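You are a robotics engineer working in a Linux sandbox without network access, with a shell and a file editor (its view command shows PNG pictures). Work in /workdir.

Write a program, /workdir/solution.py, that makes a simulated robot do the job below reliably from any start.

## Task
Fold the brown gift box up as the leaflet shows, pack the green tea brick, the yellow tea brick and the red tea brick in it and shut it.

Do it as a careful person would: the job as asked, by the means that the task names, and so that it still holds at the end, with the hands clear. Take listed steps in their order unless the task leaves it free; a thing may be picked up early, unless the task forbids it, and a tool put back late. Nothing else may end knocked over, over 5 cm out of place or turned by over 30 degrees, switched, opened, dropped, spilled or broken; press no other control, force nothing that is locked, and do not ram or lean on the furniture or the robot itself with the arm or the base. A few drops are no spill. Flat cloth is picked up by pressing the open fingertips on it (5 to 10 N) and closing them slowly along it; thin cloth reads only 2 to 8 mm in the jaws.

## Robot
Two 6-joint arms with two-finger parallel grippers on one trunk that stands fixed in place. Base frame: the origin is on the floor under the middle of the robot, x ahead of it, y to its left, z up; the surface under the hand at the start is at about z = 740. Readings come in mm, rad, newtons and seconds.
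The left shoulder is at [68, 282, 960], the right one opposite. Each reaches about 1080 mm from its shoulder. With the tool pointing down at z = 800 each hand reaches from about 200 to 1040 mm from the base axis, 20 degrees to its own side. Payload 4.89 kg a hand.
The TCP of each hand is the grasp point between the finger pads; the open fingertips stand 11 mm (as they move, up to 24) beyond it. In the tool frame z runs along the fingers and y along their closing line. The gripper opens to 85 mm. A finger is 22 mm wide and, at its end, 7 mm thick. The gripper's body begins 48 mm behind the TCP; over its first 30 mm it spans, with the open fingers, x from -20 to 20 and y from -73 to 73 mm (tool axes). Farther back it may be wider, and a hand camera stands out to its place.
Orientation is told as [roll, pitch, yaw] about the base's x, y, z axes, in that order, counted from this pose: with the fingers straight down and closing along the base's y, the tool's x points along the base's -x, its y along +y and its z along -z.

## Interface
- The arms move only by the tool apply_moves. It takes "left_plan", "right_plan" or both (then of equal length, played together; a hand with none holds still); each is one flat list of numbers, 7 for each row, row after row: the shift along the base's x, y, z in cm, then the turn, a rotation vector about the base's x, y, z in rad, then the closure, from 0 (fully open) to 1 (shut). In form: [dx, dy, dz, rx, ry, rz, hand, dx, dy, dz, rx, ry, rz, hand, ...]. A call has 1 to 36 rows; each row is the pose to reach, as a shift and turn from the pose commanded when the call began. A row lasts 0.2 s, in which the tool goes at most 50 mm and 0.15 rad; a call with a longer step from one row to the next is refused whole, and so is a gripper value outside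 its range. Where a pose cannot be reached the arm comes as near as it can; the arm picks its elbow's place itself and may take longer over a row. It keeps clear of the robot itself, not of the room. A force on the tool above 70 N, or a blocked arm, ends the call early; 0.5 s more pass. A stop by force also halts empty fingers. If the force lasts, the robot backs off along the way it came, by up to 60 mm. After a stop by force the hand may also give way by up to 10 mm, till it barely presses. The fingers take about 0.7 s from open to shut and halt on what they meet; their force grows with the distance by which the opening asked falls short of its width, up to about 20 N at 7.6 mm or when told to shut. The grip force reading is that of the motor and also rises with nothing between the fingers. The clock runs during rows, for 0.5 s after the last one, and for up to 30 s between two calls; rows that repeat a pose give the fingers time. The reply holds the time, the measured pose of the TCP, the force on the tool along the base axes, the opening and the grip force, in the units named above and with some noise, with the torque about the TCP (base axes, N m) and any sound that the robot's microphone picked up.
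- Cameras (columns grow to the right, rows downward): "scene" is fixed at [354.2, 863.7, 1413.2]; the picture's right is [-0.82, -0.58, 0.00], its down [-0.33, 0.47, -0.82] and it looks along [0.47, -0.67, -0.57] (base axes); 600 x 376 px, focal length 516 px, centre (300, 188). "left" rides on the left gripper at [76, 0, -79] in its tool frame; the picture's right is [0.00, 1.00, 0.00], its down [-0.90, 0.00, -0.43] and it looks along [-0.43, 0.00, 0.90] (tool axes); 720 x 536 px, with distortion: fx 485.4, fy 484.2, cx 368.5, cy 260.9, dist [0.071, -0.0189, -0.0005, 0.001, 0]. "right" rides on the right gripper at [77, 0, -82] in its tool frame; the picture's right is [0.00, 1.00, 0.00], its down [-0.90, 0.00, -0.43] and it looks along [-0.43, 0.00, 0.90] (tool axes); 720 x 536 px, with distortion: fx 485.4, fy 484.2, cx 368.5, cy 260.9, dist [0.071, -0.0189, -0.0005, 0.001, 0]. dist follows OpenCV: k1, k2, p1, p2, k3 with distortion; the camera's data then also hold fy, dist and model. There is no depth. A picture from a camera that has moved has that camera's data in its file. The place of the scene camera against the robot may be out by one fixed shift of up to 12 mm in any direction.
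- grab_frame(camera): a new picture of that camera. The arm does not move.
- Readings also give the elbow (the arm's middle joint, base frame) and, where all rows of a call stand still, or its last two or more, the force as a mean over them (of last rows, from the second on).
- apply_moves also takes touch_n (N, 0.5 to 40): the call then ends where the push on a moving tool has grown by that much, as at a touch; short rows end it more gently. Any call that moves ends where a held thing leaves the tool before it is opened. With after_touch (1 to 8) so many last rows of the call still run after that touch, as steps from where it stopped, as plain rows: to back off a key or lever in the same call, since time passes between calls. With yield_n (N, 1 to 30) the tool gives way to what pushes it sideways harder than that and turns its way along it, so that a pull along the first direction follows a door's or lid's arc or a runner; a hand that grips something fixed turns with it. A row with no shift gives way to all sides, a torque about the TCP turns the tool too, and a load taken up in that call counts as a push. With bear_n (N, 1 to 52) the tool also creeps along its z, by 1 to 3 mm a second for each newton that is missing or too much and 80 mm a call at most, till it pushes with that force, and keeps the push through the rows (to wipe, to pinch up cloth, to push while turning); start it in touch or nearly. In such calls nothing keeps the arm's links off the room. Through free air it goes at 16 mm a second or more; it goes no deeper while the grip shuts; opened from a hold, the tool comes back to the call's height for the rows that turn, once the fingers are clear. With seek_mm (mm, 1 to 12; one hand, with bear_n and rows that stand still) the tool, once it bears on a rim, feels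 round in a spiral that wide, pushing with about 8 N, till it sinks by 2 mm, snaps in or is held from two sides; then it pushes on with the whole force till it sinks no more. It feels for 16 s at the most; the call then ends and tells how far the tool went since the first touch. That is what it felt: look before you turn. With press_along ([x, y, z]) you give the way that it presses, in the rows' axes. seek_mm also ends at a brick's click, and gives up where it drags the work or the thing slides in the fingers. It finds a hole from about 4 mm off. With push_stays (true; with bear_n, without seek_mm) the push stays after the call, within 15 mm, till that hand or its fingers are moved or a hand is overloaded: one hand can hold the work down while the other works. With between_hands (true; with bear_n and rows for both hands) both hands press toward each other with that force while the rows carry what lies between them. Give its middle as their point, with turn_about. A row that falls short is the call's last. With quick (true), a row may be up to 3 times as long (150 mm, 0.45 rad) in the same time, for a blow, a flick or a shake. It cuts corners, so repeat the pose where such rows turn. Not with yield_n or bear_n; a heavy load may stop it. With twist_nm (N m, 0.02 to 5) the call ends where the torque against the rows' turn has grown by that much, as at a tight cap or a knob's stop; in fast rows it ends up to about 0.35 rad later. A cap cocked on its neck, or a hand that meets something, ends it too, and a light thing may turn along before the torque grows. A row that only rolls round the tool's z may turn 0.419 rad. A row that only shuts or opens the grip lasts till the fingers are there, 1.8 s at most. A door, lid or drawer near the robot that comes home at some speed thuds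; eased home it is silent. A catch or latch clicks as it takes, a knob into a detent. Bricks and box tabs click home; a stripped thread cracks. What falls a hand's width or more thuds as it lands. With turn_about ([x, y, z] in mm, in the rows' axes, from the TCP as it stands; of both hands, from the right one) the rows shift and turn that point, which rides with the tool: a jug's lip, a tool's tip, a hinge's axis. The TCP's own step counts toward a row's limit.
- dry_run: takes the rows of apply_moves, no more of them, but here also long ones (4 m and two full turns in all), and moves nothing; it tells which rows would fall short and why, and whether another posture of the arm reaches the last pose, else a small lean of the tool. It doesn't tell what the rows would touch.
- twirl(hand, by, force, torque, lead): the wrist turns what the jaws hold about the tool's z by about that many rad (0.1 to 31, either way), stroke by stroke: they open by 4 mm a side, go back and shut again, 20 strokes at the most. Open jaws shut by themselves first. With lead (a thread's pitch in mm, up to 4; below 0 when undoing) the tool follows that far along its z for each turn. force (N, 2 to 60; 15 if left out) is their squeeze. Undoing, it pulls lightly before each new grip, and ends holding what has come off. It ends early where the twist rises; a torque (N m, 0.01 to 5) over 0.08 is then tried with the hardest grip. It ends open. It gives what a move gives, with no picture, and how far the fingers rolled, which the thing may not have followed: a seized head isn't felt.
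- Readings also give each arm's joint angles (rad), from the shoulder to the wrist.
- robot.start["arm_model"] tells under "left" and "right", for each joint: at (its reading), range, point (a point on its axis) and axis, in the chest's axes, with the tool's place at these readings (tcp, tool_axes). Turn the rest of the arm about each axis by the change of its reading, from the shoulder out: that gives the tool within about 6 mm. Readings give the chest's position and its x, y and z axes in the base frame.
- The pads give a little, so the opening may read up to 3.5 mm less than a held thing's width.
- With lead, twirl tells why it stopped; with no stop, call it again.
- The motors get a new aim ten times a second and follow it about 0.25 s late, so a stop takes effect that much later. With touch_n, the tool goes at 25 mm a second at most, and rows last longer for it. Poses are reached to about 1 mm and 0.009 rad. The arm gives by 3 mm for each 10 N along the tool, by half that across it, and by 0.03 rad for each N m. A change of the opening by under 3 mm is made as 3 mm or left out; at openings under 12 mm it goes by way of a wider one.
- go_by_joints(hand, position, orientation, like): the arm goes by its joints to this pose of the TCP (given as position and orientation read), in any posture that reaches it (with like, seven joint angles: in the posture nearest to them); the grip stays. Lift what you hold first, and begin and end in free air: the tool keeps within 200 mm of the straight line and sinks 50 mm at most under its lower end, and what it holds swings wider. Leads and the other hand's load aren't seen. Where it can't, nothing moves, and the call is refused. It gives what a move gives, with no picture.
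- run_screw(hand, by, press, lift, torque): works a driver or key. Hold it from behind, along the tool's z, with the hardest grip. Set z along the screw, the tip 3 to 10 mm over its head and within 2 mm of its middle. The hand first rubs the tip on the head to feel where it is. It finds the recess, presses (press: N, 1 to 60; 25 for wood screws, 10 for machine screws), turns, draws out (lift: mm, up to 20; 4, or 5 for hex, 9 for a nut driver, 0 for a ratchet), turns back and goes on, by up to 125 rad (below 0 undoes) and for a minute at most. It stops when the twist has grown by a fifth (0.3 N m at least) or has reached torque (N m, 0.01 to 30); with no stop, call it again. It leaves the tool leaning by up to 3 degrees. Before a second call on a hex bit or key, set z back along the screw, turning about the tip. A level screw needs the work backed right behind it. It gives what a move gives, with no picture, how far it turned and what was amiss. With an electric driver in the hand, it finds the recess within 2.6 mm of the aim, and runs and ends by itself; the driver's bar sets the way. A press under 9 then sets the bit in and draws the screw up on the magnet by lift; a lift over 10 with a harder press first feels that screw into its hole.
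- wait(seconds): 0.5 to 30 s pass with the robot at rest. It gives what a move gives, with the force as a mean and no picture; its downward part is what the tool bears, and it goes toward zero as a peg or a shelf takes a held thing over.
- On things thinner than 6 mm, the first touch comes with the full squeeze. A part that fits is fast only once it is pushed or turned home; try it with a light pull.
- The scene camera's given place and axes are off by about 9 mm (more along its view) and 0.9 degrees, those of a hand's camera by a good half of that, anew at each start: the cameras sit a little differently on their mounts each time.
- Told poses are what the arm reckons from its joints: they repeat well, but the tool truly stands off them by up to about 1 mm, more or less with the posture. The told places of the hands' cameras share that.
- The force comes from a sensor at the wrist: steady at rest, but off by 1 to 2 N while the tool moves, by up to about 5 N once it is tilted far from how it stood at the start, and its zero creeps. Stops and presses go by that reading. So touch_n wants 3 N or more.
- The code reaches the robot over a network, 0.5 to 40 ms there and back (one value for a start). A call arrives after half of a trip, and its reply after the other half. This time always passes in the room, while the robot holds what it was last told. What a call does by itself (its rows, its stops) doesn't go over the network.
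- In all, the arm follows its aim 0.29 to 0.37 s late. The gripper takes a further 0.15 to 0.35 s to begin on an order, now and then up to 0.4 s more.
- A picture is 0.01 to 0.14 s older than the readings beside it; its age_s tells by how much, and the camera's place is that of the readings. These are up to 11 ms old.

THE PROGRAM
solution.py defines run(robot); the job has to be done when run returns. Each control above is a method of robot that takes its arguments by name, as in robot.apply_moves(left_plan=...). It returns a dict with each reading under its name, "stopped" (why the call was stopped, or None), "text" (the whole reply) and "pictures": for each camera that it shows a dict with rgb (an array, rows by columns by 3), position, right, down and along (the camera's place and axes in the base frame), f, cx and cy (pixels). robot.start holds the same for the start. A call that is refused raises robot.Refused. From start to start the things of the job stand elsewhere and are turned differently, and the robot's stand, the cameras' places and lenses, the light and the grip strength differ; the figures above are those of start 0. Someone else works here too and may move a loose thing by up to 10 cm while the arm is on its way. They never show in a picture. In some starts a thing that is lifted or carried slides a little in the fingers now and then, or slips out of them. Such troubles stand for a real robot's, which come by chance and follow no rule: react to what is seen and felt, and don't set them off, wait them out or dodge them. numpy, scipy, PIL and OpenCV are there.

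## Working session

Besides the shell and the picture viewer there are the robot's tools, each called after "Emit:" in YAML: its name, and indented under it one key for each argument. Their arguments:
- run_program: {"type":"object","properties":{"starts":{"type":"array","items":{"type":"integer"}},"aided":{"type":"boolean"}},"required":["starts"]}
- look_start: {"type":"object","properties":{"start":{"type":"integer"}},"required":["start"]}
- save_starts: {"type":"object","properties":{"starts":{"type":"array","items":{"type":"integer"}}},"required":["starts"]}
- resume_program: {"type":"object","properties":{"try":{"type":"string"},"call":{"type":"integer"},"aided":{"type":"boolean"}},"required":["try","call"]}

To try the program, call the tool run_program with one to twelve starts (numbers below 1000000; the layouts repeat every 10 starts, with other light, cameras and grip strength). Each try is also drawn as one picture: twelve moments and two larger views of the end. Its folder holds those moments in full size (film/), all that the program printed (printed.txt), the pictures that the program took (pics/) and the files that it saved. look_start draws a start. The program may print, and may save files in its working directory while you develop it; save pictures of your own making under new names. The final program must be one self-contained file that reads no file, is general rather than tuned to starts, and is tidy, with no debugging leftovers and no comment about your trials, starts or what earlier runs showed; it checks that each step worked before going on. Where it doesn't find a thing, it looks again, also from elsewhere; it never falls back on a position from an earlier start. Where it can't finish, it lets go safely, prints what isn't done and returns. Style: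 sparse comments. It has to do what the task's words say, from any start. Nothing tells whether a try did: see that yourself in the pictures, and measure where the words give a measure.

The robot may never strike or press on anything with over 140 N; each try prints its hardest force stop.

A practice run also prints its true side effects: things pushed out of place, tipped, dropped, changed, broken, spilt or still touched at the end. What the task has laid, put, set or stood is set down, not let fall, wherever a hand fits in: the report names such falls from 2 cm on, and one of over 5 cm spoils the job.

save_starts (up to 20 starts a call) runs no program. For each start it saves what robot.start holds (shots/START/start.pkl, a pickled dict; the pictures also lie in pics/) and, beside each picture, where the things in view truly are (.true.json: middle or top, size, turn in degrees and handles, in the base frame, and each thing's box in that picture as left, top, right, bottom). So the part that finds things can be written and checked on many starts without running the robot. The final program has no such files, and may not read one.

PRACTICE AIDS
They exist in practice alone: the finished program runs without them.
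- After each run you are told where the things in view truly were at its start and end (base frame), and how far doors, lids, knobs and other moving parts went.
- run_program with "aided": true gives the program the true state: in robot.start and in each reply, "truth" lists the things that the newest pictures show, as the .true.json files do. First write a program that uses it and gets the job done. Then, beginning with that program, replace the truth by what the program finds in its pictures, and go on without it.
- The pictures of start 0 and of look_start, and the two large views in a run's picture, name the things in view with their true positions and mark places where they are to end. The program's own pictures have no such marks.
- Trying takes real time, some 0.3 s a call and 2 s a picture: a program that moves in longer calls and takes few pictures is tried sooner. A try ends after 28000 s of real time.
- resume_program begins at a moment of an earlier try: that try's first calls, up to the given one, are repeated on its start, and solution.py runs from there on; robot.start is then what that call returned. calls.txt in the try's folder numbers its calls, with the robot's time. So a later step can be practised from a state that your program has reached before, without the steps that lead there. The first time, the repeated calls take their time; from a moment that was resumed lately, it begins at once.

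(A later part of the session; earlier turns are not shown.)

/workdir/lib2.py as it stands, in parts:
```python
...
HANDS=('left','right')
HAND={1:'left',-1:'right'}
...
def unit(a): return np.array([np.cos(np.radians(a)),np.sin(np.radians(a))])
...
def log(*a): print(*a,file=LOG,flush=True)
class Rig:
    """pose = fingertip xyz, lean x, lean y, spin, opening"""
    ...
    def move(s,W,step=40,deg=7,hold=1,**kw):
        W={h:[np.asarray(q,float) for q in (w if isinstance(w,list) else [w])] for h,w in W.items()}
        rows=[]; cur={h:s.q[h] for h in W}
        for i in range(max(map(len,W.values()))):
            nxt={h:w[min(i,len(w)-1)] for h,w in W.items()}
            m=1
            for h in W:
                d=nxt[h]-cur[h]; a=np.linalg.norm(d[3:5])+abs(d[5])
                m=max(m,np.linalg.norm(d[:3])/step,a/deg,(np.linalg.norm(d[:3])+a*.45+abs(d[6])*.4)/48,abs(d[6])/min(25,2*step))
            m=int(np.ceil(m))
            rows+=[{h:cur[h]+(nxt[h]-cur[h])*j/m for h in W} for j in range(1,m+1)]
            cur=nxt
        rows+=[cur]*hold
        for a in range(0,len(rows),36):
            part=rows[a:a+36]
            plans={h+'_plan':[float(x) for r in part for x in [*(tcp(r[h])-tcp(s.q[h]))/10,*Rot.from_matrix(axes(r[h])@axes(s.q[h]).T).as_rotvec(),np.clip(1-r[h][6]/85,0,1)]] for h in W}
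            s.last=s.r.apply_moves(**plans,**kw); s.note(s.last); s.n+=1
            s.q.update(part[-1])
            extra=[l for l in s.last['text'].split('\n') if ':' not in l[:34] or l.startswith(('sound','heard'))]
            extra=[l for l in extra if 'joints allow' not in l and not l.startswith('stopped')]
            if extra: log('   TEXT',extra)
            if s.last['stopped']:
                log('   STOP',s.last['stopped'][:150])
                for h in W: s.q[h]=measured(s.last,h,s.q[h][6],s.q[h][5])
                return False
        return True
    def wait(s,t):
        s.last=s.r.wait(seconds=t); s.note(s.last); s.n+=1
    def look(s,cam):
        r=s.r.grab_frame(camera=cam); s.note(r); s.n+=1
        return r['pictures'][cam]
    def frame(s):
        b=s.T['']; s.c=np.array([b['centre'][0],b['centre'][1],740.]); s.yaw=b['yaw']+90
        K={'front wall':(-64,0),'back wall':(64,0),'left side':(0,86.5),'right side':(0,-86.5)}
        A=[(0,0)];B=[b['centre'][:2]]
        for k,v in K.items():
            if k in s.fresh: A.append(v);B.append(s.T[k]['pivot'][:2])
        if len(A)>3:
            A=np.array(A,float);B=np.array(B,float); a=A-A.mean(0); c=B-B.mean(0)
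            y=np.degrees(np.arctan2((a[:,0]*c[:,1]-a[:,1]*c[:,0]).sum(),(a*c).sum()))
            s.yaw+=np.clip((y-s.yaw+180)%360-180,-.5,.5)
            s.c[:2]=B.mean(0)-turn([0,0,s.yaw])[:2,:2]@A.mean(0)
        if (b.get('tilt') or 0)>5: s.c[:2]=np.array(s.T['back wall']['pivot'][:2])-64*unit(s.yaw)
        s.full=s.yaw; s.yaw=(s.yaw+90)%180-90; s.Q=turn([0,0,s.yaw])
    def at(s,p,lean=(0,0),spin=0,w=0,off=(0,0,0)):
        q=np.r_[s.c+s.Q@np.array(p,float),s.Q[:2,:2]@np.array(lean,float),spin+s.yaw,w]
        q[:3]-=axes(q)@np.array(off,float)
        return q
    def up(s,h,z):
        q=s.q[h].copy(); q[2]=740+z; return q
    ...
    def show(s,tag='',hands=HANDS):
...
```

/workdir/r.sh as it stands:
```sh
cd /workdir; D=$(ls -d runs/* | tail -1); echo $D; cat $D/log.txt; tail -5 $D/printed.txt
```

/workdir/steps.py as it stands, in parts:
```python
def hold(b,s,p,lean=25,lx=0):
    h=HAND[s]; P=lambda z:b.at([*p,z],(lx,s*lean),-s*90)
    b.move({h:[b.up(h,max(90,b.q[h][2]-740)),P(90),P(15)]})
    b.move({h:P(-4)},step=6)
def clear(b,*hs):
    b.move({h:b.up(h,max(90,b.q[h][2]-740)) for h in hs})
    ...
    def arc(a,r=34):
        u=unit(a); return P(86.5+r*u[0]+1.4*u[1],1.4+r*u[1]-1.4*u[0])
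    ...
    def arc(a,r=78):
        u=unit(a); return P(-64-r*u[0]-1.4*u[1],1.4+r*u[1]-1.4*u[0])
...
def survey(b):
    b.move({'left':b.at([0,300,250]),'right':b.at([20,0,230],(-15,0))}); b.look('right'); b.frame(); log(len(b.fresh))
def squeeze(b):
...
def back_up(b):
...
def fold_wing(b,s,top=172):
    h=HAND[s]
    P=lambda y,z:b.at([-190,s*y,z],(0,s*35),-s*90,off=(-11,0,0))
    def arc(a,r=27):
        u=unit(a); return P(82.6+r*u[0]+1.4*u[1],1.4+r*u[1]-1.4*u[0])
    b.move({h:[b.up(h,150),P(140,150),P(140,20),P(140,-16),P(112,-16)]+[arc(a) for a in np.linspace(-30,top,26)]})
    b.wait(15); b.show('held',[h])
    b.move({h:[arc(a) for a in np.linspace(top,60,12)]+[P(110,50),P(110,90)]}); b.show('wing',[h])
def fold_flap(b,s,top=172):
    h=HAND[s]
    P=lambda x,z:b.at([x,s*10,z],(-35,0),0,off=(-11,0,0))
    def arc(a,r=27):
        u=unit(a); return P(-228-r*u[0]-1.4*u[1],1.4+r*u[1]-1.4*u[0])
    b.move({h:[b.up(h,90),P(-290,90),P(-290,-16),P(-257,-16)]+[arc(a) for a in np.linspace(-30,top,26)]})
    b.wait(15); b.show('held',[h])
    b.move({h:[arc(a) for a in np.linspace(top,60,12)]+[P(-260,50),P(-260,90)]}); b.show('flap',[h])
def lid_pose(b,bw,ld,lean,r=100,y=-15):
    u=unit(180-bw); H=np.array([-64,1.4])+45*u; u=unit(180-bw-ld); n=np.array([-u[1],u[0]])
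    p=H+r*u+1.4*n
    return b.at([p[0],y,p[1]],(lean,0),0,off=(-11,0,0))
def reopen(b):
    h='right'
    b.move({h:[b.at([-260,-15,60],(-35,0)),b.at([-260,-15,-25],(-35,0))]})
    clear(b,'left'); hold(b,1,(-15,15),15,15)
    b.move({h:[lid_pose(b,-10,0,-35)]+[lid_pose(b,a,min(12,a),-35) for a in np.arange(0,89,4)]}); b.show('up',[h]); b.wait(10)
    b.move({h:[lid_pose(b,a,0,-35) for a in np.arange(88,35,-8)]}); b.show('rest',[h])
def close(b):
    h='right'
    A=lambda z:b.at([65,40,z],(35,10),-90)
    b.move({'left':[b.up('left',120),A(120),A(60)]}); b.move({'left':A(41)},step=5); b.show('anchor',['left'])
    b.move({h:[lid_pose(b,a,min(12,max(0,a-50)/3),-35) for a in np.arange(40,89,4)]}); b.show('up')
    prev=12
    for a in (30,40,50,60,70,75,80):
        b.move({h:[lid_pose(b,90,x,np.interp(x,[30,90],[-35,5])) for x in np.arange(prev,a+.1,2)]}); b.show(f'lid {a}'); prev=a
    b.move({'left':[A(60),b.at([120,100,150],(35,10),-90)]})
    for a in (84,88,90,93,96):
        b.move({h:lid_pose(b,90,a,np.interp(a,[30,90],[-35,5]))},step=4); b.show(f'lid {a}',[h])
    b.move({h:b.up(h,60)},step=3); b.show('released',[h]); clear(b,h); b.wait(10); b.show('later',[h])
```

Emit:
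resume_program:
  try: "025_start5"
  call: 121
  aided: true

```text
start 5: the program ran to its end; ended at 549 s after 26 calls; force stops 0; side effects: none; picture: runs/026_start5/film.png
truly, at the start (base frame, mm): brown gift box middle [783.0, 4.0, 741.0], turned -89.0 degrees; tea brick middle [670.0, -258.0, 749.0], turned 114.0 degrees; brown gift box inside top [785.0, 4.0, 743.0], turned -89.0 degrees; tea brick middle [838.0, -243.0, 749.0], turned 85.0 degrees; tea brick middle [839.0, 238.0, 749.0], turned -21.0 degrees; brown gift box left front ear middle [692.0, 111.0, 741.0], turned to -0.0 degrees (shut 90.0, open 0.0); brown gift box left side middle [781.0, 113.0, 741.0], turned to 0.0 degrees (shut 90.0, open 0.0); brown gift box right front ear middle [696.0, -107.0, 741.0], turned to -0.0 degrees (shut 90.0, open 0.0); brown gift box right side middle [785.0, -105.0, 741.0], turned to 0.0 degrees (shut 90.0, open 0.0); brown gift box inner wall middle [645.0, 1.0, 741.0], turned to 0.0 degrees (shut 90.0, open 0.0); brown gift box wall top middle [670.0, 2.0, 741.0], turned to -0.0 degrees (shut 90.0, open 0.0); brown gift box front wall middle [696.0, 2.0, 741.0], turned to -0.0 degrees (shut 90.0, open 0.0); brown gift box left back ear middle [867.0, 114.0, 741.0], turned to 0.0 degrees (shut 90.0, open 0.0); brown gift box right back ear middle [871.0, -103.0, 741.0], turned to 0.0 degrees (shut 90.0, open 0.0)
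truly, at the end (base frame, mm): brown gift box middle [882.0, 162.0, 741.0], turned 150.0 degrees; tea brick middle [670.0, -258.0, 749.0], turned 114.0 degrees; brown gift box inside top [881.0, 160.0, 743.0], turned 150.0 degrees; tea brick middle [838.0, -243.0, 749.0], turned 85.0 degrees; tea brick middle [800.0, 281.0, 749.0], turned -37.0 degrees; brown gift box lid flap middle [794.0, 8.0, 860.0], turned to 92.1 degrees (shut 90.0, open 0.0); brown gift box lid middle [811.0, 37.0, 809.0], turned to -1.5 degrees (shut 90.0, open 0.0); brown gift box right lid wing middle [747.0, 83.0, 823.0], turned to 103.4 degrees (shut 90.0, open 0.0); brown gift box back wall middle [842.0, 91.0, 756.0], turned to 41.1 degrees (shut 90.0, open 0.0); brown gift box right back ear middle [798.0, 138.0, 764.0], turned to 87.5 degrees (shut 90.0, open 0.0); brown gift box right side middle [807.0, 205.0, 764.0], turned to 89.3 degrees (shut 90.0, open 0.0); brown gift box left side middle [957.0, 118.0, 764.0], turned to 89.3 degrees (shut 90.0, open 0.0); brown gift box wall top middle [912.0, 215.0, 787.0], turned to 86.2 degrees (shut 90.0, open 0.0); brown gift box inner wall middle [910.0, 211.0, 765.0], turned to 92.9 degrees (shut 90.0, open 0.0); brown gift box front wall middle [914.0, 217.0, 764.0], turned to 89.4 degrees (shut 90.0, open 0.0); leaflet middle [1078.0, 370.0, 873.0], turned -80.0 degrees
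truly, parts that move: brown gift box left front ear turns from 90 (shut) to 0 (open) degrees: -0 at the start, -0 to 89.6 on the way, 89.6 at the end; brown gift box left side turns from 90 (shut) to 0 (open) degrees: 0 at the start, 0 to 89.3 on the way, 89.3 at the end; brown gift box right front ear turns from 90 (shut) to 0 (open) degrees: -0 at the start, -0 to 89.6 on the way, 89.6 at the end; brown gift box right side turns from 90 (shut) to 0 (open) degrees: 0 at the start, 0 to 89.4 on the way, 89.3 at the end; brown gift box inner wall turns from 90 (shut) to 0 (open) degrees: 0 at the start, 0 to 92.9 on the way, 92.9 at the end; brown gift box wall top turns from 90 (shut) to 0 (open) degrees: -0 at the start, -0 to 86.2 on the way, 86.2 at the end; brown gift box front wall turns from 90 (shut) to 0 (open) degrees: -0 at the start, -0 to 89.4 on the way, 89.4 at the end; brown gift box left back ear turns from 90 (shut) to 0 (open) degrees: 0 at the start, 0 to 89.8 on the way, 87.4 at the end
```

```bash
sh /workdir/r.sh | sed -e 's/FW=[0-9?]* //;s/IW=[0-9?]* //;s/[LR]FE=[0-9?]* //g;s/WT=[0-9?]*//'
```

```text
runs/026_start5
[5] up r:[-59 -15 139] F[0.1 0.6 2. ]  box [1 0 1] 180  BW=90 LBE=90 LLW=103 LS=89? LID=8 LF=104 RBE=90 RS=89 
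[7] rest r:[-185  -15   88] F[1.8 1.3 2.1]  box [2 0 1] 181  BW=46 LBE=88 LLW=103 LS=89? LID=1 LF=104 RBE=88 RS=89 
   TEXT ['left hand out of reach, approached as far as the arm can: row 6 (row 6: joint 3 at its end (1 is at the shoulder); short by 11.0 mm and 0.052 rad)']
[9] anchor l:[27 29 90] F[-0.4 -0.8  0.8]  box [2 1 1] 181  BW=46 LBE=88? LLW=103 LS=89? LID=1 LF=104 RBE=88 RS=89 
[10] up l:[27 29 90] F[-0.4 -0.9  0.9] r:[-58 -15 139] F[1.6 1.1 1.1]  box [98  7  8] 184 6 BW=51 LBE=88 LLW=103 LS=89 LID=1 LF=104 RBE=88 RS=89 
[11] lid 30 l:[27 29 90] F[-0.6 -0.9  1. ] r:[-24 -15 128] F[0.9 1.4 1.6]  box [145  12   3] 185 2 BW=51 LBE=88 LLW=103 LS=89 LID=1 LF=104 RBE=88 RS=89 
[12] lid 40 l:[27 29 90] F[-0.3 -1.1  0.9] r:[-11 -15 119] F[1.5 0.7 1.9]  box [166  14   1] 185  BW=43 LBE=88 LLW=103 LS=89 LF=104 RBE=88 RS=89 
[13] lid 50 l:[27 29 90] F[-0.6 -0.9  0.7] r:[  2 -15 108] F[0.8 0.8 1.2]  box [192  18   5] 186 3 BW=41 LBE=88 LLW=103 LS=89 LF=104 RBE=88 RS=89 
[14] lid 60 l:[27 29 90] F[-0.  -0.8  0.9] r:[ 11 -15  95] F[0.1 0.5 0.7]  box [212  44  11] 194 8 BW=40 LBE=88 LLW=103 LS=89 LF=87 RBE=88 RS=89 
[15] lid 70 l:[27 31 89] F[ 8.1 -1.3 -2.6] r:[ 17 -14  82] F[-8.5  1.   3.6]  box [205  95  15] 208 12 BW=40 LBE=88 LLW=103 LS=89 LID=-1 LF=82 RBE=88 RS=89 
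[16] lid 75 l:[25 33 87] F[23.3 -2.8 -7.3] r:[ 17 -11  78] F[-24.1   2.3   8.7]  box [204 105  16] 210 13 BW=40 LBE=88 LLW=103 LS=89 LID=-1 LF=82 RBE=88 RS=89 
[17] lid 80 l:[17 37 78] F[41.8 -7.  -2.2] r:[12 -9 68] F[-42.5   6.3   2.7]  box [200 113  20] 211 17 BW=40 LBE=88 LLW=103 LS=89 LID=-1 LF=82 RBE=88 RS=89 
   TEXT ['left hand out of reach, approached as far as the arm can: row 2 (row 2: joint 3 at its end (1 is at the shoulder); short by 21.0 mm and 0.0 rad)']
[19] lid 84 r:[ 23 -14  64] F[-15.1  -4.9  12.4]  box [140 171   3] 239 1 BW=37 LBE=87 LLW=103 LS=89 LID=-2 LF=91 RBE=88 RS=89 
[20] lid 88 r:[ 23 -12  61] F[-22.6  -5.1  19.3]  box [142 173   5] 239 3 BW=37 LBE=87 LLW=103 LS=89 LID=-2 LF=92 RBE=88 RS=89 
[21] lid 90 r:[ 23 -12  59] F[-27.2  -5.2  22.9]  box [143 175   5] 239 3 BW=37 LBE=87 LLW=103 LS=89 LID=-2 LF=92 RBE=88 RS=89 
[22] lid 93 r:[ 23 -12  57] F[-26.1  -5.4  26.5]  box [143 176   6] 239 4 BW=37 LBE=87 LLW=103 LS=89 LID=-2 LF=93 RBE=88 RS=89 
[23] lid 96 r:[ 24 -11  54] F[-25.6  -6.6  30.7]  box [144 178   7] 239 5 BW=37 LBE=87 LLW=103 LS=89 LID=-2 LF=93 RBE=88 RS=89 
[24] released r:[ 22 -14  65] F[-22.9  -6.8  10.8]  box [138 172   2] 240 1 BW=37 LBE=87 LLW=103 LS=89 LID=-2 LF=93 RBE=88 RS=89 
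[26] later r:[ 18 -17  79] F[-21.6  -6.8 -15.5]  box [130 162   1] 240  BW=41 LBE=87 LLW=103 LS=89 LID=-2 LF=92 RBE=88 RS=89 
[26] end l:[ 32  42 124] F[21.7  6.  15.3] r:[ 18 -17  79] F[-21.6  -6.8 -15.5]  box [130 162   1] 240  BW=41 LBE=87 LLW=103 LS=89 LID=-2 LF=92 RBE=88 RS=89 
```

```bash
cd /workdir && python3 - <<'EOF'
s=open('lib2.py').read()
s=s.replace("s.yaw=(s.yaw+90)%180-90;","s.yaw=(s.yaw+45)%180-45;")
s=s.replace("            if extra: log('   TEXT',extra)\n","            if extra: log('   TEXT',extra)\n            if 'out of reach' in s.last['text']: raise RuntimeError('reach')\n")
open('lib2.py','w').write(s)
s=open('steps.py').read()
s=s[:s.index('def close')]
s+='''def turn_side(b):
    h='right'
    C=lambda z,w:b.at([61,0,z],(0,0),-90,w)
    b.move({h:[b.at([-260,-15,70],(-35,0)),b.at([-260,-15,220],(0,0))],'left':[b.up('left',200),b.at([0,380,250])]})
    b.move({h:[C(220,26),C(14,26)]}); b.move({h:C(14,0)},hold=2); b.show('grip',[h])
    b.move({h:C(50,0)},step=15)
    q=b.q[h].copy(); q[:2]=720,61; q[5]=0
    b.move({h:q},step=20,deg=8)
    q=q.copy(); q[2]=754; b.move({h:q},step=10)
    q=q.copy(); q[6]=26; b.move({h:q},hold=2); b.move({h:b.up(h,220)}); b.frame(); b.show('sideways',[h])
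def close(b):
    h='right'
    b.move({h:[b.at([-230,0,220],(-35,0)),b.at([-230,0,50],(-35,0))]})
    A=lambda z:b.at([57,0,z],(30,0),180-360,off=(-11,0,0))
    b.move({'left':[b.up('left',150),A(150),A(65)]}); b.move({'left':A(46)},step=5); b.show('anchor',['left'])
    b.move({h:[lid_pose(b,a,min(12,max(0,a-50)/3),-35,y=0) for a in np.arange(35,89,4)]}); b.show('up')
    prev=12; L=lambda x:lid_pose(b,90,x,np.interp(x,[30,90],[-35,-12]),y=0)
    for a in (30,40,50,60,70,75,80):
        b.move({h:[L(x) for x in np.arange(prev,a+.1,2)]}); b.show(f'lid {a}'); prev=a
    b.move({'left':[A(60),b.at([140,0,130],(30,0),-180)]})
    for a in (84,88,90,93,96):
        b.move({h:L(a)},step=4); b.show(f'lid {a}',[h])
    b.move({h:b.up(h,60)},step=3); b.show('released',[h]); clear(b,h); b.wait(10); b.show('later',[h])
'''
open('steps.py','w').write(s)
EOF
cat > e1.py <<'EOF'
def run(robot):
    b=Rig(robot); b.frame()
    turn_side(b); close(b); b.show('end')
EOF
cat lib2.py steps.py e1.py > solution.py; sed -n '126,130p' runs/026_start5/calls.txt
cat > r.sh <<'EOF'
cd /workdir; D=$(ls -d runs/* | tail -1); echo $D
if [ "$1" = lid ]; then sed -e 's/FW=[0-9?]* //;s/IW=[0-9?]* //;s/[LR]FE=[0-9?]* //g;s/WT=[0-9?]*//' $D/log.txt; else cat $D/log.txt; fi; tail -5 $D/printed.txt
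EOF
```

```text
126 493.2 s apply_moves
127 503.8 s wait
128 506.0 s apply_moves
129 508.0 s apply_moves
130 509.6 s apply_moves
```

Emit:
resume_program:
  try: "026_start5"
  call: 128
  aided: true

```text
start 5: the program ran to its end; ended at 583 s after 28 calls; force stops 0; side effects: gift box lid is still touched; picture: runs/027_start5/film.png
truly, at the start (base frame, mm): brown gift box middle [783.0, 4.0, 741.0], turned -89.0 degrees; tea brick middle [670.0, -258.0, 749.0], turned 114.0 degrees; brown gift box inside top [785.0, 4.0, 743.0], turned -89.0 degrees; tea brick middle [838.0, -243.0, 749.0], turned 85.0 degrees; tea brick middle [839.0, 238.0, 749.0], turned -21.0 degrees; brown gift box left front ear middle [692.0, 111.0, 741.0], turned to -0.0 degrees (shut 90.0, open 0.0); brown gift box left side middle [781.0, 113.0, 741.0], turned to 0.0 degrees (shut 90.0, open 0.0); brown gift box right front ear middle [696.0, -107.0, 741.0], turned to -0.0 degrees (shut 90.0, open 0.0); brown gift box right side middle [785.0, -105.0, 741.0], turned to 0.0 degrees (shut 90.0, open 0.0); brown gift box inner wall middle [645.0, 1.0, 741.0], turned to 0.0 degrees (shut 90.0, open 0.0); brown gift box wall top middle [670.0, 2.0, 741.0], turned to -0.0 degrees (shut 90.0, open 0.0); brown gift box front wall middle [696.0, 2.0, 741.0], turned to -0.0 degrees (shut 90.0, open 0.0); brown gift box left back ear middle [867.0, 114.0, 741.0], turned to 0.0 degrees (shut 90.0, open 0.0); brown gift box right back ear middle [871.0, -103.0, 741.0], turned to 0.0 degrees (shut 90.0, open 0.0)
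truly, at the end (base frame, mm): brown gift box middle [720.0, 15.0, 741.0], turned 180.0 degrees; tea brick middle [670.0, -258.0, 749.0], turned 114.0 degrees; brown gift box inside top [720.0, 13.0, 743.0], turned 180.0 degrees; tea brick middle [838.0, -243.0, 749.0], turned 85.0 degrees; tea brick middle [839.0, 238.0, 749.0], turned -21.0 degrees; brown gift box lid middle [720.0, -1.0, 812.0], turned to 69.9 degrees (shut 90.0, open 0.0); brown gift box lid flap middle [720.0, 56.0, 821.0], turned to 103.3 degrees (shut 90.0, open 0.0); brown gift box left lid wing middle [798.0, 8.0, 799.0], turned to 103.3 degrees (shut 90.0, open 0.0); brown gift box right lid wing middle [641.0, 9.0, 799.0], turned to 103.3 degrees (shut 90.0, open 0.0); brown gift box back wall middle [719.0, -52.0, 764.0], turned to 83.8 degrees (shut 90.0, open 0.0); brown gift box left side middle [806.0, 14.0, 764.0], turned to 89.6 degrees (shut 90.0, open 0.0); brown gift box right side middle [633.0, 15.0, 764.0], turned to 89.6 degrees (shut 90.0, open 0.0); brown gift box left back ear middle [781.0, -47.0, 764.0], turned to 89.1 degrees (shut 90.0, open 0.0); brown gift box right back ear middle [658.0, -46.0, 764.0], turned to 89.1 degrees (shut 90.0, open 0.0); leaflet middle [1078.0, 370.0, 873.0], turned -80.0 degrees
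truly, parts that move: brown gift box left front ear turns from 90 (shut) to 0 (open) degrees: -0 at the start, -0 to -0 on the way, -0 at the end; brown gift box left side turns from 90 (shut) to 0 (open) degrees: 0 at the start, 0 to 89.6 on the way, 89.6 at the end; brown gift box right front ear turns from 90 (shut) to 0 (open) degrees: -0 at the start, -0 to -0 on the way, -0 at the end; brown gift box right side turns from 90 (shut) to 0 (open) degrees: 0 at the start, 0 to 89.6 on the way, 89.6 at the end; brown gift box inner wall turns from 90 (shut) to 0 (open) degrees: 0 at the start, 0 to 94.2 on the way, 93.1 at the end; brown gift box wall top turns from 90 (shut) to 0 (open) degrees: -0 at the start, -0 to 86.5 on the way, 86 at the end; brown gift box front wall turns from 90 (shut) to 0 (open) degrees: -0 at the start, -0 to -0 on the way, -0 at the end; brown gift box left back ear turns from 90 (shut) to 0 (open) degrees: 0 at the start, 0 to 90.1 on the way, 89.1 at the end
```

```bash
sh /workdir/r.sh lid
```

```text
runs/027_start5
[3] grip r:[61 -1 14] F[-0.5  0.7  0.6] w9.7  box [0 0 2] 181  BW=46 LBE=88 LLW=103 LS=89 LID=1 LF=104 RBE=88 RLW=103 RS=89 
[8] sideways r:[ 61  -1 220] F[ 0.2  0.3 -0.1] w25.9  box [0 0 2] 270  BW=46 LBE=88 LLW=103 LS=89 LID=1 LF=104 RBE=88 RLW=103 RS=89 
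[11] anchor l:[68  0 43] F[ 4.6  7.7 48.8]  box [0 0 1] 270  BW=46 LBE=88 LLW=103 LS=89 LID=1 LF=104 RBE=88 RLW=103 RS=89 
[12] up l:[68  0 43] F[ 4.8  7.1 48.6] r:[-61   0 139] F[-1.   0.4  0.2]  box [0 0 2] 270  BW=90 LBE=90 LLW=103 LS=89 LID=7 LF=104 RBE=90 RLW=103 RS=89 
[13] lid 30 l:[68 -1 43] F[ 4.5  6.1 48.3] r:[-25  -1 128] F[-1.2  0.8  0.6]  box [-1  0  2] 270  BW=91 LBE=90 LLW=103 LS=89 LID=29 LF=104 RBE=90 RLW=103 RS=89 
[14] lid 40 l:[68 -1 43] F[ 4.5  6.  48. ] r:[-11  -1 119] F[-1.5 -0.1  0.4]  box [-1  0  2] 270  BW=91 LBE=90 LLW=103 LS=89 LID=39 LF=104 RBE=90 RLW=103 RS=89 
[15] lid 50 l:[68 -1 43] F[ 4.6  5.8 48. ] r:[  2  -1 107] F[-0.7  0.5  1.1]  box [-1  0  2] 270  BW=91 LBE=90 LLW=103 LS=89 LID=50 LF=104 RBE=90 RLW=103 RS=89 
[16] lid 60 l:[69 -1 43] F[ 4.4  5.6 47.7] r:[11 -1 94] F[-0.6  0.7  1.2]  box [-1  0  2] 270  BW=91 LBE=90 LLW=103 LS=89 LID=59 LF=104 RBE=90 RLW=103 RS=89 
[17] lid 70 l:[69 -1 43] F[ 4.3  5.3 47.8] r:[18  0 78] F[-1.5 -0.1  1.4]  box [-1  0  2] 270  BW=91 LBE=90 LLW=103 LS=89 LID=69 LF=104 RBE=90 RLW=103 RS=89 
[18] lid 75 l:[68 -1 43] F[ 3.9  5.2 47.7] r:[21  0 72] F[-0.8 -0.5  1.5]  box [-1  0  2] 270  BW=90 LBE=90 LLW=103 LS=89 LID=74 LF=103 RBE=90 RLW=103 RS=89 
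[19] lid 80 l:[68 -1 43] F[ 4.3  5.  47.7] r:[23 -1 64] F[-1.  -0.6  1.4]  box [-1  0  1] 270  BW=90 LBE=90 LLW=103 LS=89 LID=80 LF=103 RBE=90 RLW=103 RS=89 
[21] lid 84 r:[24 -1 55] F[0.6 0.6 1.2]  box [1 0 1] 270  BW=90 LBE=90 LLW=103 LS=89 LID=86 LF=103 RBE=90 RLW=103 RS=89 
[22] lid 88 r:[25 -1 49] F[-0.3 -0.6  1.4]  box [1 0 1] 270  BW=90 LBE=90 LLW=103 LS=89 LID=91 LF=103 RBE=90 RLW=103 RS=89 
[23] lid 90 r:[25 -1 46] F[0.7 0.2 2.1]  box [1 0 1] 270  BW=90 LBE=90 LLW=103 LS=89 LID=92 LF=103 RBE=90 RLW=103 RS=89 
[24] lid 93 r:[25 -1 45] F[-0.3  2.1  9.9]  box [1 0 1] 270  BW=91 LBE=90 LLW=103 LS=90 LID=93 LF=104 RBE=90 RLW=103 RS=90 
[25] lid 96 r:[25 -1 44] F[ 1.1  2.6 19.8]  box [1 0 1] 270  BW=91 LBE=90 LLW=103 LS=90 LID=93 LF=104 RBE=90 RLW=103 RS=90 
[26] released r:[24  0 60] F[-0.1 -0.   0.6]  box [0 0 1] 270  BW=89 LBE=90 LLW=103 LS=90 LID=84 LF=103 RBE=90 RLW=103 RS=90 
[28] later r:[25  0 90] F[0.2 0.2 0.8]  box [15  0  1] 270  BW=84 LBE=89 LLW=103 LS=90 LID=70 LF=103 RBE=89 RLW=103 RS=90 
[28] end l:[140   2 110] F[-1.3 -0.5  0.5] r:[25  0 90] F[0.2 0.2 0.8]  box [15  0  1] 270  BW=84 LBE=89 LLW=103 LS=90 LID=70 LF=103 RBE=89 RLW=103 RS=90 
```

```bash
cd /workdir && python3 - <<'EOF'
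s=open('steps.py').read()
s=s[:s.index('def close')]
s+='''def pack(b):
    for (x,y,yaw),h,(X,Y,long) in zip([(670,-258,114),(838,-243,85),(839,238,-21)],('right','right','left'),[(27,-22,1),(-27,-22,1),(0,46,0)]):
        w=56 if long else 40; sp=(yaw-90*long+90)%180-90
        G=lambda z,w:np.array([x,y,740+z,0,0,sp,w],float)
        o=HAND[1 if h=='right' else -1]; sg=1 if o=='left' else -1
        b.move({o:[b.up(o,240),np.array([650,sg*400,990,0,0,0,0.])],h:[b.up(h,230),G(230,w+22),G(7,w+22)]})
        b.move({h:G(7,w-10)},hold=2); b.move({h:G(230,w-10)}); b.show('lift',[h])
        P=lambda z,w:b.at([X,Y,z],(0,0),(0 if h=='right' else -180) if long else -90,w)
        b.move({h:[P(230,w-10),P(30,w-10)]}); b.move({h:P(10,w-10)},step=8); b.show('set',[h])
        b.move({h:P(10,w+6)},hold=2); b.move({h:[P(60,w+6),P(230,w+6)]})
def cradle(b,ld,w,lean,r=55):
    u=unit(90-ld); n=np.array([-u[1],u[0]]); p=np.array([-64,46.4])+r*u+1.4*n
    return b.at([p[0],0,p[1]],(lean,0),-90,w,off=(0,w/2+3,0))
def close(b):
    h='right'
    A=lambda z:b.at([62,0,z],(20,0),-180)
    b.move({h:[b.at([-230,0,230],(-35,0),-90),b.at([-230,0,60],(-35,0),-90)],'left':[b.up('left',230),A(230),A(65)]})
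    b.move({'left':A(41)},step=5); b.show('anchor',['left'])
    def L(bw,ld,lean,r=55):
        u=unit(180-bw); H=np.array([-64,1.4])+45*u; u=unit(180-bw-ld); n=np.array([-u[1],u[0]]); p=H+r*u+1.4*n
        return b.at([p[0],0,p[1]],(lean,0),-90,off=(0,6.5,0))
    b.move({h:[L(a,min(12,max(0,a-50)/3),-45) for a in np.arange(35,89,4)]}); b.show('up')
    for x0,x1 in((12,40),(40,58)):
        b.move({h:[L(90,x,np.interp(x,[12,58],[-45,-28])) for x in np.arange(x0,x1+.1,2)]}); b.show(f'lid {x1}')
    b.move({h:[cradle(b,58,w,-28) for w in (0,40,75)]},step=5); b.show('open')
    b.move({h:[cradle(b,58,75,-42),cradle(b,58,63,-42)]},step=4); b.show('cradle')
    b.move({'left':[A(56),b.at([110,0,60],(20,0),-180)]}); b.show('free')
    def F(ld,g,r=25):
        H=np.array([-64,46.4])+119*unit(90-ld); u=unit(90-ld-g); p=H+r*u+1.4*np.array([-u[1],u[0]])
        return b.at([p[0],0,p[1]],(20,0),-180,off=(-11,0,0))
    b.move({'left':[b.at([110,0,100],(20,0),-180),F(68,45)],h:cradle(b,68,63,-34)},step=10); b.show('lid 68')
    for g in (70,85,102):
        b.move({'left':F(68,g)},step=3); b.show(f'flap {g}')
    for ld,g in ((72,100),(76,97)):
        b.move({'left':F(ld,g),h:cradle(b,ld,63,-34+(ld-68)*.5)},step=3); b.show(f'lid {ld}')
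    T=lambda z:b.at([40,0,z],(20,0),-180)
    b.move({'left':[b.at([90,0,60],(20,0),-180),b.at([90,0,100],(20,0),-180),T(100)]}); b.show('tucked')
    for z in (65,56,50,44):
        b.move({'left':T(z)},step=3); b.show(f'press {z}')
        if z==65: b.move({h:b.at([-110,0,110],(-34,0),-90,63)})
    b.wait(20); b.move({'left':T(60)},step=3); b.show('released'); clear(b,*HANDS); b.wait(20); b.show('later')
'''
open('steps.py','w').write(s)
EOF
cat > e1.py <<'EOF'
def run(robot):
    b=Rig(robot); b.frame()
    fold_wing(b,1,150)
    hold(b,1,(-135,25)); clear(b,'right'); b.show('swapped')
    fold_wing(b,-1,150); fold_flap(b,-1,108); reopen(b); turn_side(b); pack(b); survey(b); b.show('packed')
    close(b)
EOF
sed -i "s/b.move({'left':b.at(\[0,300,250\]),'right':b.at(\[20,0,230\],(-15,0))})/b.move({'left':np.array([650,400,990,0,0,0,0.]),'right':np.r_[b.c+[20,0,260],-15,0,0,0]})/" steps.py
cat lib2.py steps.py e1.py > solution.py; sed -n '104,107p' runs/025_start5/calls.txt
```

```text
104 363.9 s apply_moves
105 384.4 s wait
106 387.8 s apply_moves
107 395.6 s apply_moves
```

Emit:
resume_program:
  try: "025_start5"
  call: 105
  aided: true

```text
start 5: the program crashed; ended at 574 s after 52 calls; force stops 2, the hardest at 70 N; side effects: none; picture: runs/028_start5/film.png
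truly, at the start (base frame, mm): brown gift box middle [783.0, 4.0, 741.0], turned -89.0 degrees; tea brick middle [670.0, -258.0, 749.0], turned 114.0 degrees; brown gift box inside top [785.0, 4.0, 743.0], turned -89.0 degrees; tea brick middle [838.0, -243.0, 749.0], turned 85.0 degrees; tea brick middle [839.0, 238.0, 749.0], turned -21.0 degrees; brown gift box left front ear middle [692.0, 111.0, 741.0], turned to -0.0 degrees (shut 90.0, open 0.0); brown gift box left side middle [781.0, 113.0, 741.0], turned to 0.0 degrees (shut 90.0, open 0.0); brown gift box right front ear middle [696.0, -107.0, 741.0], turned to -0.0 degrees (shut 90.0, open 0.0); brown gift box right side middle [785.0, -105.0, 741.0], turned to 0.0 degrees (shut 90.0, open 0.0); brown gift box inner wall middle [645.0, 1.0, 741.0], turned to 0.0 degrees (shut 90.0, open 0.0); brown gift box wall top middle [670.0, 2.0, 741.0], turned to -0.0 degrees (shut 90.0, open 0.0); brown gift box front wall middle [696.0, 2.0, 741.0], turned to -0.0 degrees (shut 90.0, open 0.0); brown gift box left back ear middle [867.0, 114.0, 741.0], turned to 0.0 degrees (shut 90.0, open 0.0); brown gift box right back ear middle [871.0, -103.0, 741.0], turned to 0.0 degrees (shut 90.0, open 0.0)
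truly, at the end (base frame, mm): brown gift box middle [794.0, 7.0, 741.0], turned 102.0 degrees; tea brick middle [826.0, -9.0, 752.0], turned 102.0 degrees; brown gift box inside top [793.0, 7.0, 743.0], turned 102.0 degrees; tea brick middle [788.0, -253.0, 749.0], turned 85.0 degrees; tea brick middle [839.0, 238.0, 749.0], turned -21.0 degrees; brown gift box lid flap middle [571.0, -41.0, 817.0], turned to 0.3 degrees (shut 90.0, open 0.0); brown gift box lid middle [639.0, -27.0, 785.0], turned to 0.3 degrees (shut 90.0, open 0.0); brown gift box left lid wing middle [658.0, -123.0, 786.0], turned to 0.1 degrees (shut 90.0, open 0.0); brown gift box right lid wing middle [618.0, 69.0, 790.0], turned to 15.0 degrees (shut 90.0, open 0.0); brown gift box back wall middle [712.0, -11.0, 751.0], turned to 24.5 degrees (shut 90.0, open 0.0); brown gift box left back ear middle [747.0, -66.0, 764.0], turned to 87.9 degrees (shut 90.0, open 0.0); brown gift box right back ear middle [721.0, 53.0, 763.0], turned to 88.1 degrees (shut 90.0, open 0.0); brown gift box wall top middle [854.0, 20.0, 787.0], turned to 86.2 degrees (shut 90.0, open 0.0); brown gift box right side middle [776.0, 91.0, 764.0], turned to 91.7 degrees (shut 90.0, open 0.0); brown gift box right front ear middle [842.0, 76.0, 763.0], turned to 89.6 degrees (shut 90.0, open 0.0); brown gift box inner wall middle [850.0, 19.0, 765.0], turned to 92.9 degrees (shut 90.0, open 0.0)
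truly, parts that move: brown gift box left front ear turns from 90 (shut) to 0 (open) degrees: -0 at the start, -0 to 89.6 on the way, 89.6 at the end; brown gift box left side turns from 90 (shut) to 0 (open) degrees: 0 at the start, 0 to 89.3 on the way, 89.3 at the end; brown gift box right front ear turns from 90 (shut) to 0 (open) degrees: -0 at the start, -0 to 89.6 on the way, 89.6 at the end; brown gift box right side turns from 90 (shut) to 0 (open) degrees: 0 at the start, 0 to 91.8 on the way, 91.7 at the end; brown gift box inner wall turns from 90 (shut) to 0 (open) degrees: 0 at the start, 0 to 92.9 on the way, 92.9 at the end; brown gift box wall top turns from 90 (shut) to 0 (open) degrees: -0 at the start, -0 to 86.2 on the way, 86.2 at the end; brown gift box front wall turns from 90 (shut) to 0 (open) degrees: -0 at the start, -0 to 89.4 on the way, 89.4 at the end; brown gift box left back ear turns from 90 (shut) to 0 (open) degrees: 0 at the start, 0 to 89.6 on the way, 87.9 at the end
Traceback (most recent call last):
  File "solution.py", line 261, in run
    close(b)
    ~~~~~^^^
  File "solution.py", line 231, in close
    b.move({h:[b.at([-230,0,230],(-35,0),-90),b.at([-230,0,60],(-35,0),-90)],'left':[b.up('left',230),A(230),A(65)]})
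    ~~~~~~^^^^^^^^^^^^^^^^^^^^^^^^^^^^^^^^^^^^^^^^^^^^^^^^^^^^^^^^^^^^^^^^^^^^^^^^^^^^^^^^^^^^^^^^^^^^^^^^^^^^^^^^^^^
  File "solution.py", line 54, in move
    if 'out of reach' in s.last['text']: raise RuntimeError('reach')
                                         ^^^^^^^^^^^^^^^^^^^^^^^^^^^
RuntimeError: reach
```

```bash
sh /workdir/r.sh lid
```

```text
runs/028_start5
   STOP stopped in row 17 (left hand): the force on the tool passed its limit at 70 N (the readings are from after the stop); the commanded pose is now the me
[2] held l:[-191  145  -28] F[ 0.2 -0.6  1.7]  box [0 0 6] 180 4 BW=4 LBE=88 LS=89 LF=1 RBE=88 RS=89 
[3] wing l:[-189  118   84] F[ 0.5 -1.4  0.3]  box [ 12 -14   9] 188 7 BW=6 LBE=88 LS=89 LF=1 RBE=88 RS=89 
[6] swapped l:[-134   24    7] F[-6.4  0.  26.5] r:[-132  -10   90] F[ 0.2 -0.6 -0.6]  box [ 12 -14   9] 188 7 BW=6 LBE=88 LS=89 LF=1 RBE=88 RS=89 
   STOP stopped in row 13 (right hand): the force on the tool passed its limit at 70 N (the readings are from after the stop); the commanded pose is now the m
[8] held r:[-190 -149   -3] F[-0.9 -1.   0. ]  box [ 13 -13   9] 189 7 BW=7 LBE=88 LS=89 LF=1 RBE=88 RS=89 
[9] wing r:[-190 -119   84] F[-0.  -0.4 -0.5]  box [25  1 10] 187 8 BW=8 LBE=88 LS=89 LF=1 RBE=88 RS=89 
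[12] held r:[-230  -10   22] F[1.4 1.6 2. ]  box [25  1 10] 187 8 BW=8 LBE=88 LS=89 LF=1 RBE=88 RS=89 
[13] flap r:[-269  -10   85] F[1.9 0.6 1.5]  box [25  1 10] 187 8 BW=8 LBE=88 LS=89 LF=1 RBE=88 RS=89 
[18] up r:[-60 -15 139] F[-0.9  0.5  1.4]  box [42  7  2] 192  BW=72 LBE=88 LS=89? LID=10 RBE=88 RS=89 
[20] rest r:[-185  -15   88] F[1.2 1.1 1.7]  box [42  7  1] 192  BW=33 LBE=88 LS=89 LID=2 RBE=88 RS=89 
[23] grip r:[61  1 14] F[-0.2  0.7  0. ]  box [42  7  1] 192  BW=26 LBE=88 LS=89 RBE=88 RS=89 
   STOP stopped in row 3 (right hand): the held thing left the tool; the commanded pose is now the measured one
[28] sideways r:[-61  69 101] F[-0.3  0.1  0.3] w25.7  box [0 0 1] 192  BW=24 LBE=88 LS=89 RBE=88 RS=92 
[31] lift r:[-178 -232  232] F[-0.2  0.1  0.1] w55.9  box [0 0 1] 192  BW=24 LBE=88 LS=89 RBE=88 RS=92? 
[33] set r:[ 27 -22  11] F[0.  0.6 0.1] w55.9  box [0 0 1] 192  BW=24 LBE=88 LS=89 RBE=88 RS=92 
[38] lift r:[ -11 -253  231] F[-0.   0.7  0.4] w45.9  box [0 0 1] 192  BW=24 LBE=88 LS=89 RBE=88 RS=92? 
[40] set r:[-27 -22  10] F[-0.1  0.2  0.2] w45.9  box [0 0 1] 192  BW=24 LBE=88 LS=89 RBE=88 RS=92 
[45] lift l:[ 94 215 241] F[-0.6  0.1  0. ] w30.5  box [0 0 1] 192  BW=24 LBE=88? LS=89 RBE=88 RS=92 
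[47] set l:[ 1 45 20] F[-0.3  0.4  0.2] w30.5  box [0 0 1] 192  BW=24 LBE=88 LS=89 RBE=88 RS=92 
13
[51] packed l:[-56 414 260] F[-0.1  0.4  0. ] r:[ 19  -5 260] F[1.5 0.8 1.1]  box [0 0 1] 192  BW=24 LBE=88 LS=89 RBE=88 RS=92 
   TEXT ['left hand out of reach, approached as far as the arm can: row 36 (row 36: joint 3 at its end (1 is at the shoulder); short by 7.0 mm and 0.035 rad)']
    ~~~~~~^^^^^^^^^^^^^^^^^^^^^^^^^^^^^^^^^^^^^^^^^^^^^^^^^^^^^^^^^^^^^^^^^^^^^^^^^^^^^^^^^^^^^^^^^^^^^^^^^^^^^^^^^^^
  File "solution.py", line 54, in move
    if 'out of reach' in s.last['text']: raise RuntimeError('reach')
                                         ^^^^^^^^^^^^^^^^^^^^^^^^^^^
RuntimeError: reach
```

```bash
cd /workdir && python3 - <<'EOF'
s=open('lib2.py').read()
s=s.replace("                return False\n","                if 'held thing' not in s.last['stopped'] and 'touch_n' not in kw: raise RuntimeError('stop')\n                return False\n")
open('lib2.py','w').write(s)
s=open('steps.py').read()
s=s.replace("b.at([-190,s*y,z]","b.at([-195,s*y,z]").replace("P(140,-16),P(112,-16)]+[arc(a) for a in np.linspace(-30,top,26)]","P(140,-12),P(112,-12)]+[arc(a) for a in np.linspace(-20,top,26)]")
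s=s.replace("        w=56 if long else 40; sp","""        b.move({h:[b.up(h,230),np.array([x,y,970,0,0,0,85.])]}); b.move({h:np.array([x,y,860,0,0,0,85.])}); b.look(h)
        t=min(b.bricks,key=lambda t:np.hypot(t['centre'][0]-x,t['centre'][1]-y)); x,y=t['centre'][:2]; yaw=t['yaw']; log(t)
        w=56 if long else 40; sp""")
s=s.replace("h:[b.up(h,230),G(230,w+22),G(7,w+22)]","h:[G(100,w+22),G(7,w+22)]")
s=s.replace("        o=HAND[1 if h=='right' else -1]; sg=1 if o=='left' else -1\n","")
s=s.replace("b.move({o:[b.up(o,240),np.array([650,sg*400,990,0,0,0,0.])],h:[G(100","b.move({h:[G(100")
s=s.replace("        b.move({h:[b.up(h,230),np.array([x,y,970","        o=HAND[1 if h=='right' else -1]; sg=1 if o=='left' else -1\n        b.move({o:[b.up(o,240),np.array([650,sg*400,990,0,0,0,0.])],h:[b.up(h,230),np.array([x,y,970")
open('steps.py','w').write(s)
EOF
cat > e1.py <<'EOF'
def run(robot):
    b=Rig(robot); b.frame()
    back_up(b)
    fold_wing(b,1,150)
    hold(b,1,(-135,25)); clear(b,'right'); b.show('swapped')
    fold_wing(b,-1,150); fold_flap(b,-1,108); reopen(b); turn_side(b); pack(b); survey(b); b.show('packed')
    close(b)
EOF
cat lib2.py steps.py e1.py > solution.py; sed -n '/def pack/,/def cradle/p' steps.py
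```

```text
def pack(b):
    for (x,y,yaw),h,(X,Y,long) in zip([(670,-258,114),(838,-243,85),(839,238,-21)],('right','right','left'),[(27,-22,1),(-27,-22,1),(0,46,0)]):
        o=HAND[1 if h=='right' else -1]; sg=1 if o=='left' else -1
        b.move({o:[b.up(o,240),np.array([650,sg*400,990,0,0,0,0.])],h:[b.up(h,230),np.array([x,y,970,0,0,0,85.])]}); b.move({h:np.array([x,y,860,0,0,0,85.])}); b.look(h)
        t=min(b.bricks,key=lambda t:np.hypot(t['centre'][0]-x,t['centre'][1]-y)); x,y=t['centre'][:2]; yaw=t['yaw']; log(t)
        w=56 if long else 40; sp=(yaw-90*long+90)%180-90
        G=lambda z,w:np.array([x,y,740+z,0,0,sp,w],float)
        b.move({h:[G(100,w+22),G(7,w+22)]})
        b.move({h:G(7,w-10)},hold=2); b.move({h:G(230,w-10)}); b.show('lift',[h])
        P=lambda z,w:b.at([X,Y,z],(0,0),(0 if h=='right' else -180) if long else -90,w)
        b.move({h:[P(230,w-10),P(30,w-10)]}); b.move({h:P(10,w-10)},step=8); b.show('set',[h])
        b.move({h:P(10,w+6)},hold=2); b.move({h:[P(60,w+6),P(230,w+6)]})
def cradle(b,ld,w,lean,r=55):
```

Emit:
resume_program:
  try: "024_start5"
  call: 93
  aided: true

```text
start 5: the program ran to its end; ended at 679 s after 99 calls; force stops 0; side effects: gift box flap is still touched; picture: runs/029_start5/film.png
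truly, at the start (base frame, mm): brown gift box middle [783.0, 4.0, 741.0], turned -89.0 degrees; tea brick middle [670.0, -258.0, 749.0], turned 114.0 degrees; brown gift box inside top [785.0, 4.0, 743.0], turned -89.0 degrees; tea brick middle [838.0, -243.0, 749.0], turned 85.0 degrees; tea brick middle [839.0, 238.0, 749.0], turned -21.0 degrees; brown gift box left front ear middle [692.0, 111.0, 741.0], turned to -0.0 degrees (shut 90.0, open 0.0); brown gift box left side middle [781.0, 113.0, 741.0], turned to 0.0 degrees (shut 90.0, open 0.0); brown gift box right front ear middle [696.0, -107.0, 741.0], turned to -0.0 degrees (shut 90.0, open 0.0); brown gift box right side middle [785.0, -105.0, 741.0], turned to 0.0 degrees (shut 90.0, open 0.0); brown gift box inner wall middle [645.0, 1.0, 741.0], turned to 0.0 degrees (shut 90.0, open 0.0); brown gift box wall top middle [670.0, 2.0, 741.0], turned to -0.0 degrees (shut 90.0, open 0.0); brown gift box front wall middle [696.0, 2.0, 741.0], turned to -0.0 degrees (shut 90.0, open 0.0); brown gift box left back ear middle [867.0, 114.0, 741.0], turned to 0.0 degrees (shut 90.0, open 0.0); brown gift box right back ear middle [871.0, -103.0, 741.0], turned to 0.0 degrees (shut 90.0, open 0.0)
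truly, at the end (base frame, mm): brown gift box middle [720.0, -1.0, 741.0], turned -180.0 degrees; tea brick middle [788.0, -253.0, 749.0], turned 85.0 degrees; tea brick middle [674.0, -1.0, 752.0], turned 1.0 degrees; brown gift box lid flap middle [720.0, 60.0, 829.0], turned to -3.4 degrees (shut 90.0, open 0.0); brown gift box lid middle [720.0, -13.0, 804.0], turned to 77.0 degrees (shut 90.0, open 0.0); brown gift box front wall middle [720.0, 63.0, 764.0], turned to 89.4 degrees (shut 90.0, open 0.0); brown gift box back wall middle [720.0, -67.0, 764.0], turned to 85.2 degrees (shut 90.0, open 0.0); brown gift box right lid wing middle [637.0, -5.0, 789.0], turned to 87.2 degrees (shut 90.0, open 0.0); brown gift box left lid wing middle [803.0, -5.0, 789.0], turned to 87.2 degrees (shut 90.0, open 0.0); brown gift box right back ear middle [659.0, -62.0, 764.0], turned to 89.2 degrees (shut 90.0, open 0.0); brown gift box right side middle [633.0, -1.0, 764.0], turned to 89.4 degrees (shut 90.0, open 0.0); brown gift box left side middle [807.0, -1.0, 764.0], turned to 89.4 degrees (shut 90.0, open 0.0)
truly, parts that move: brown gift box left front ear turns from 90 (shut) to 0 (open) degrees: -0 at the start, -0 to 89.6 on the way, 89.6 at the end; brown gift box left side turns from 90 (shut) to 0 (open) degrees: 0 at the start, 0 to 89.4 on the way, 89.4 at the end; brown gift box right front ear turns from 90 (shut) to 0 (open) degrees: -0 at the start, -0 to 89.6 on the way, 89.6 at the end; brown gift box right side turns from 90 (shut) to 0 (open) degrees: 0 at the start, 0 to 89.4 on the way, 89.4 at the end; brown gift box inner wall turns from 90 (shut) to 0 (open) degrees: 0 at the start, 0 to 94.5 on the way, 93.5 at the end; brown gift box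 wall top turns from 90 (shut) to 0 (open) degrees: -0 at the start, -0 to 86.2 on the way, 85.6 at the end; brown gift box front wall turns from 90 (shut) to 0 (open) degrees: -0 at the start, -0 to 89.9 on the way, 89.4 at the end; brown gift box left back ear turns from 90 (shut) to 0 (open) degrees: 0 at the start, 0 to 90.1 on the way, 89.2 at the end
```

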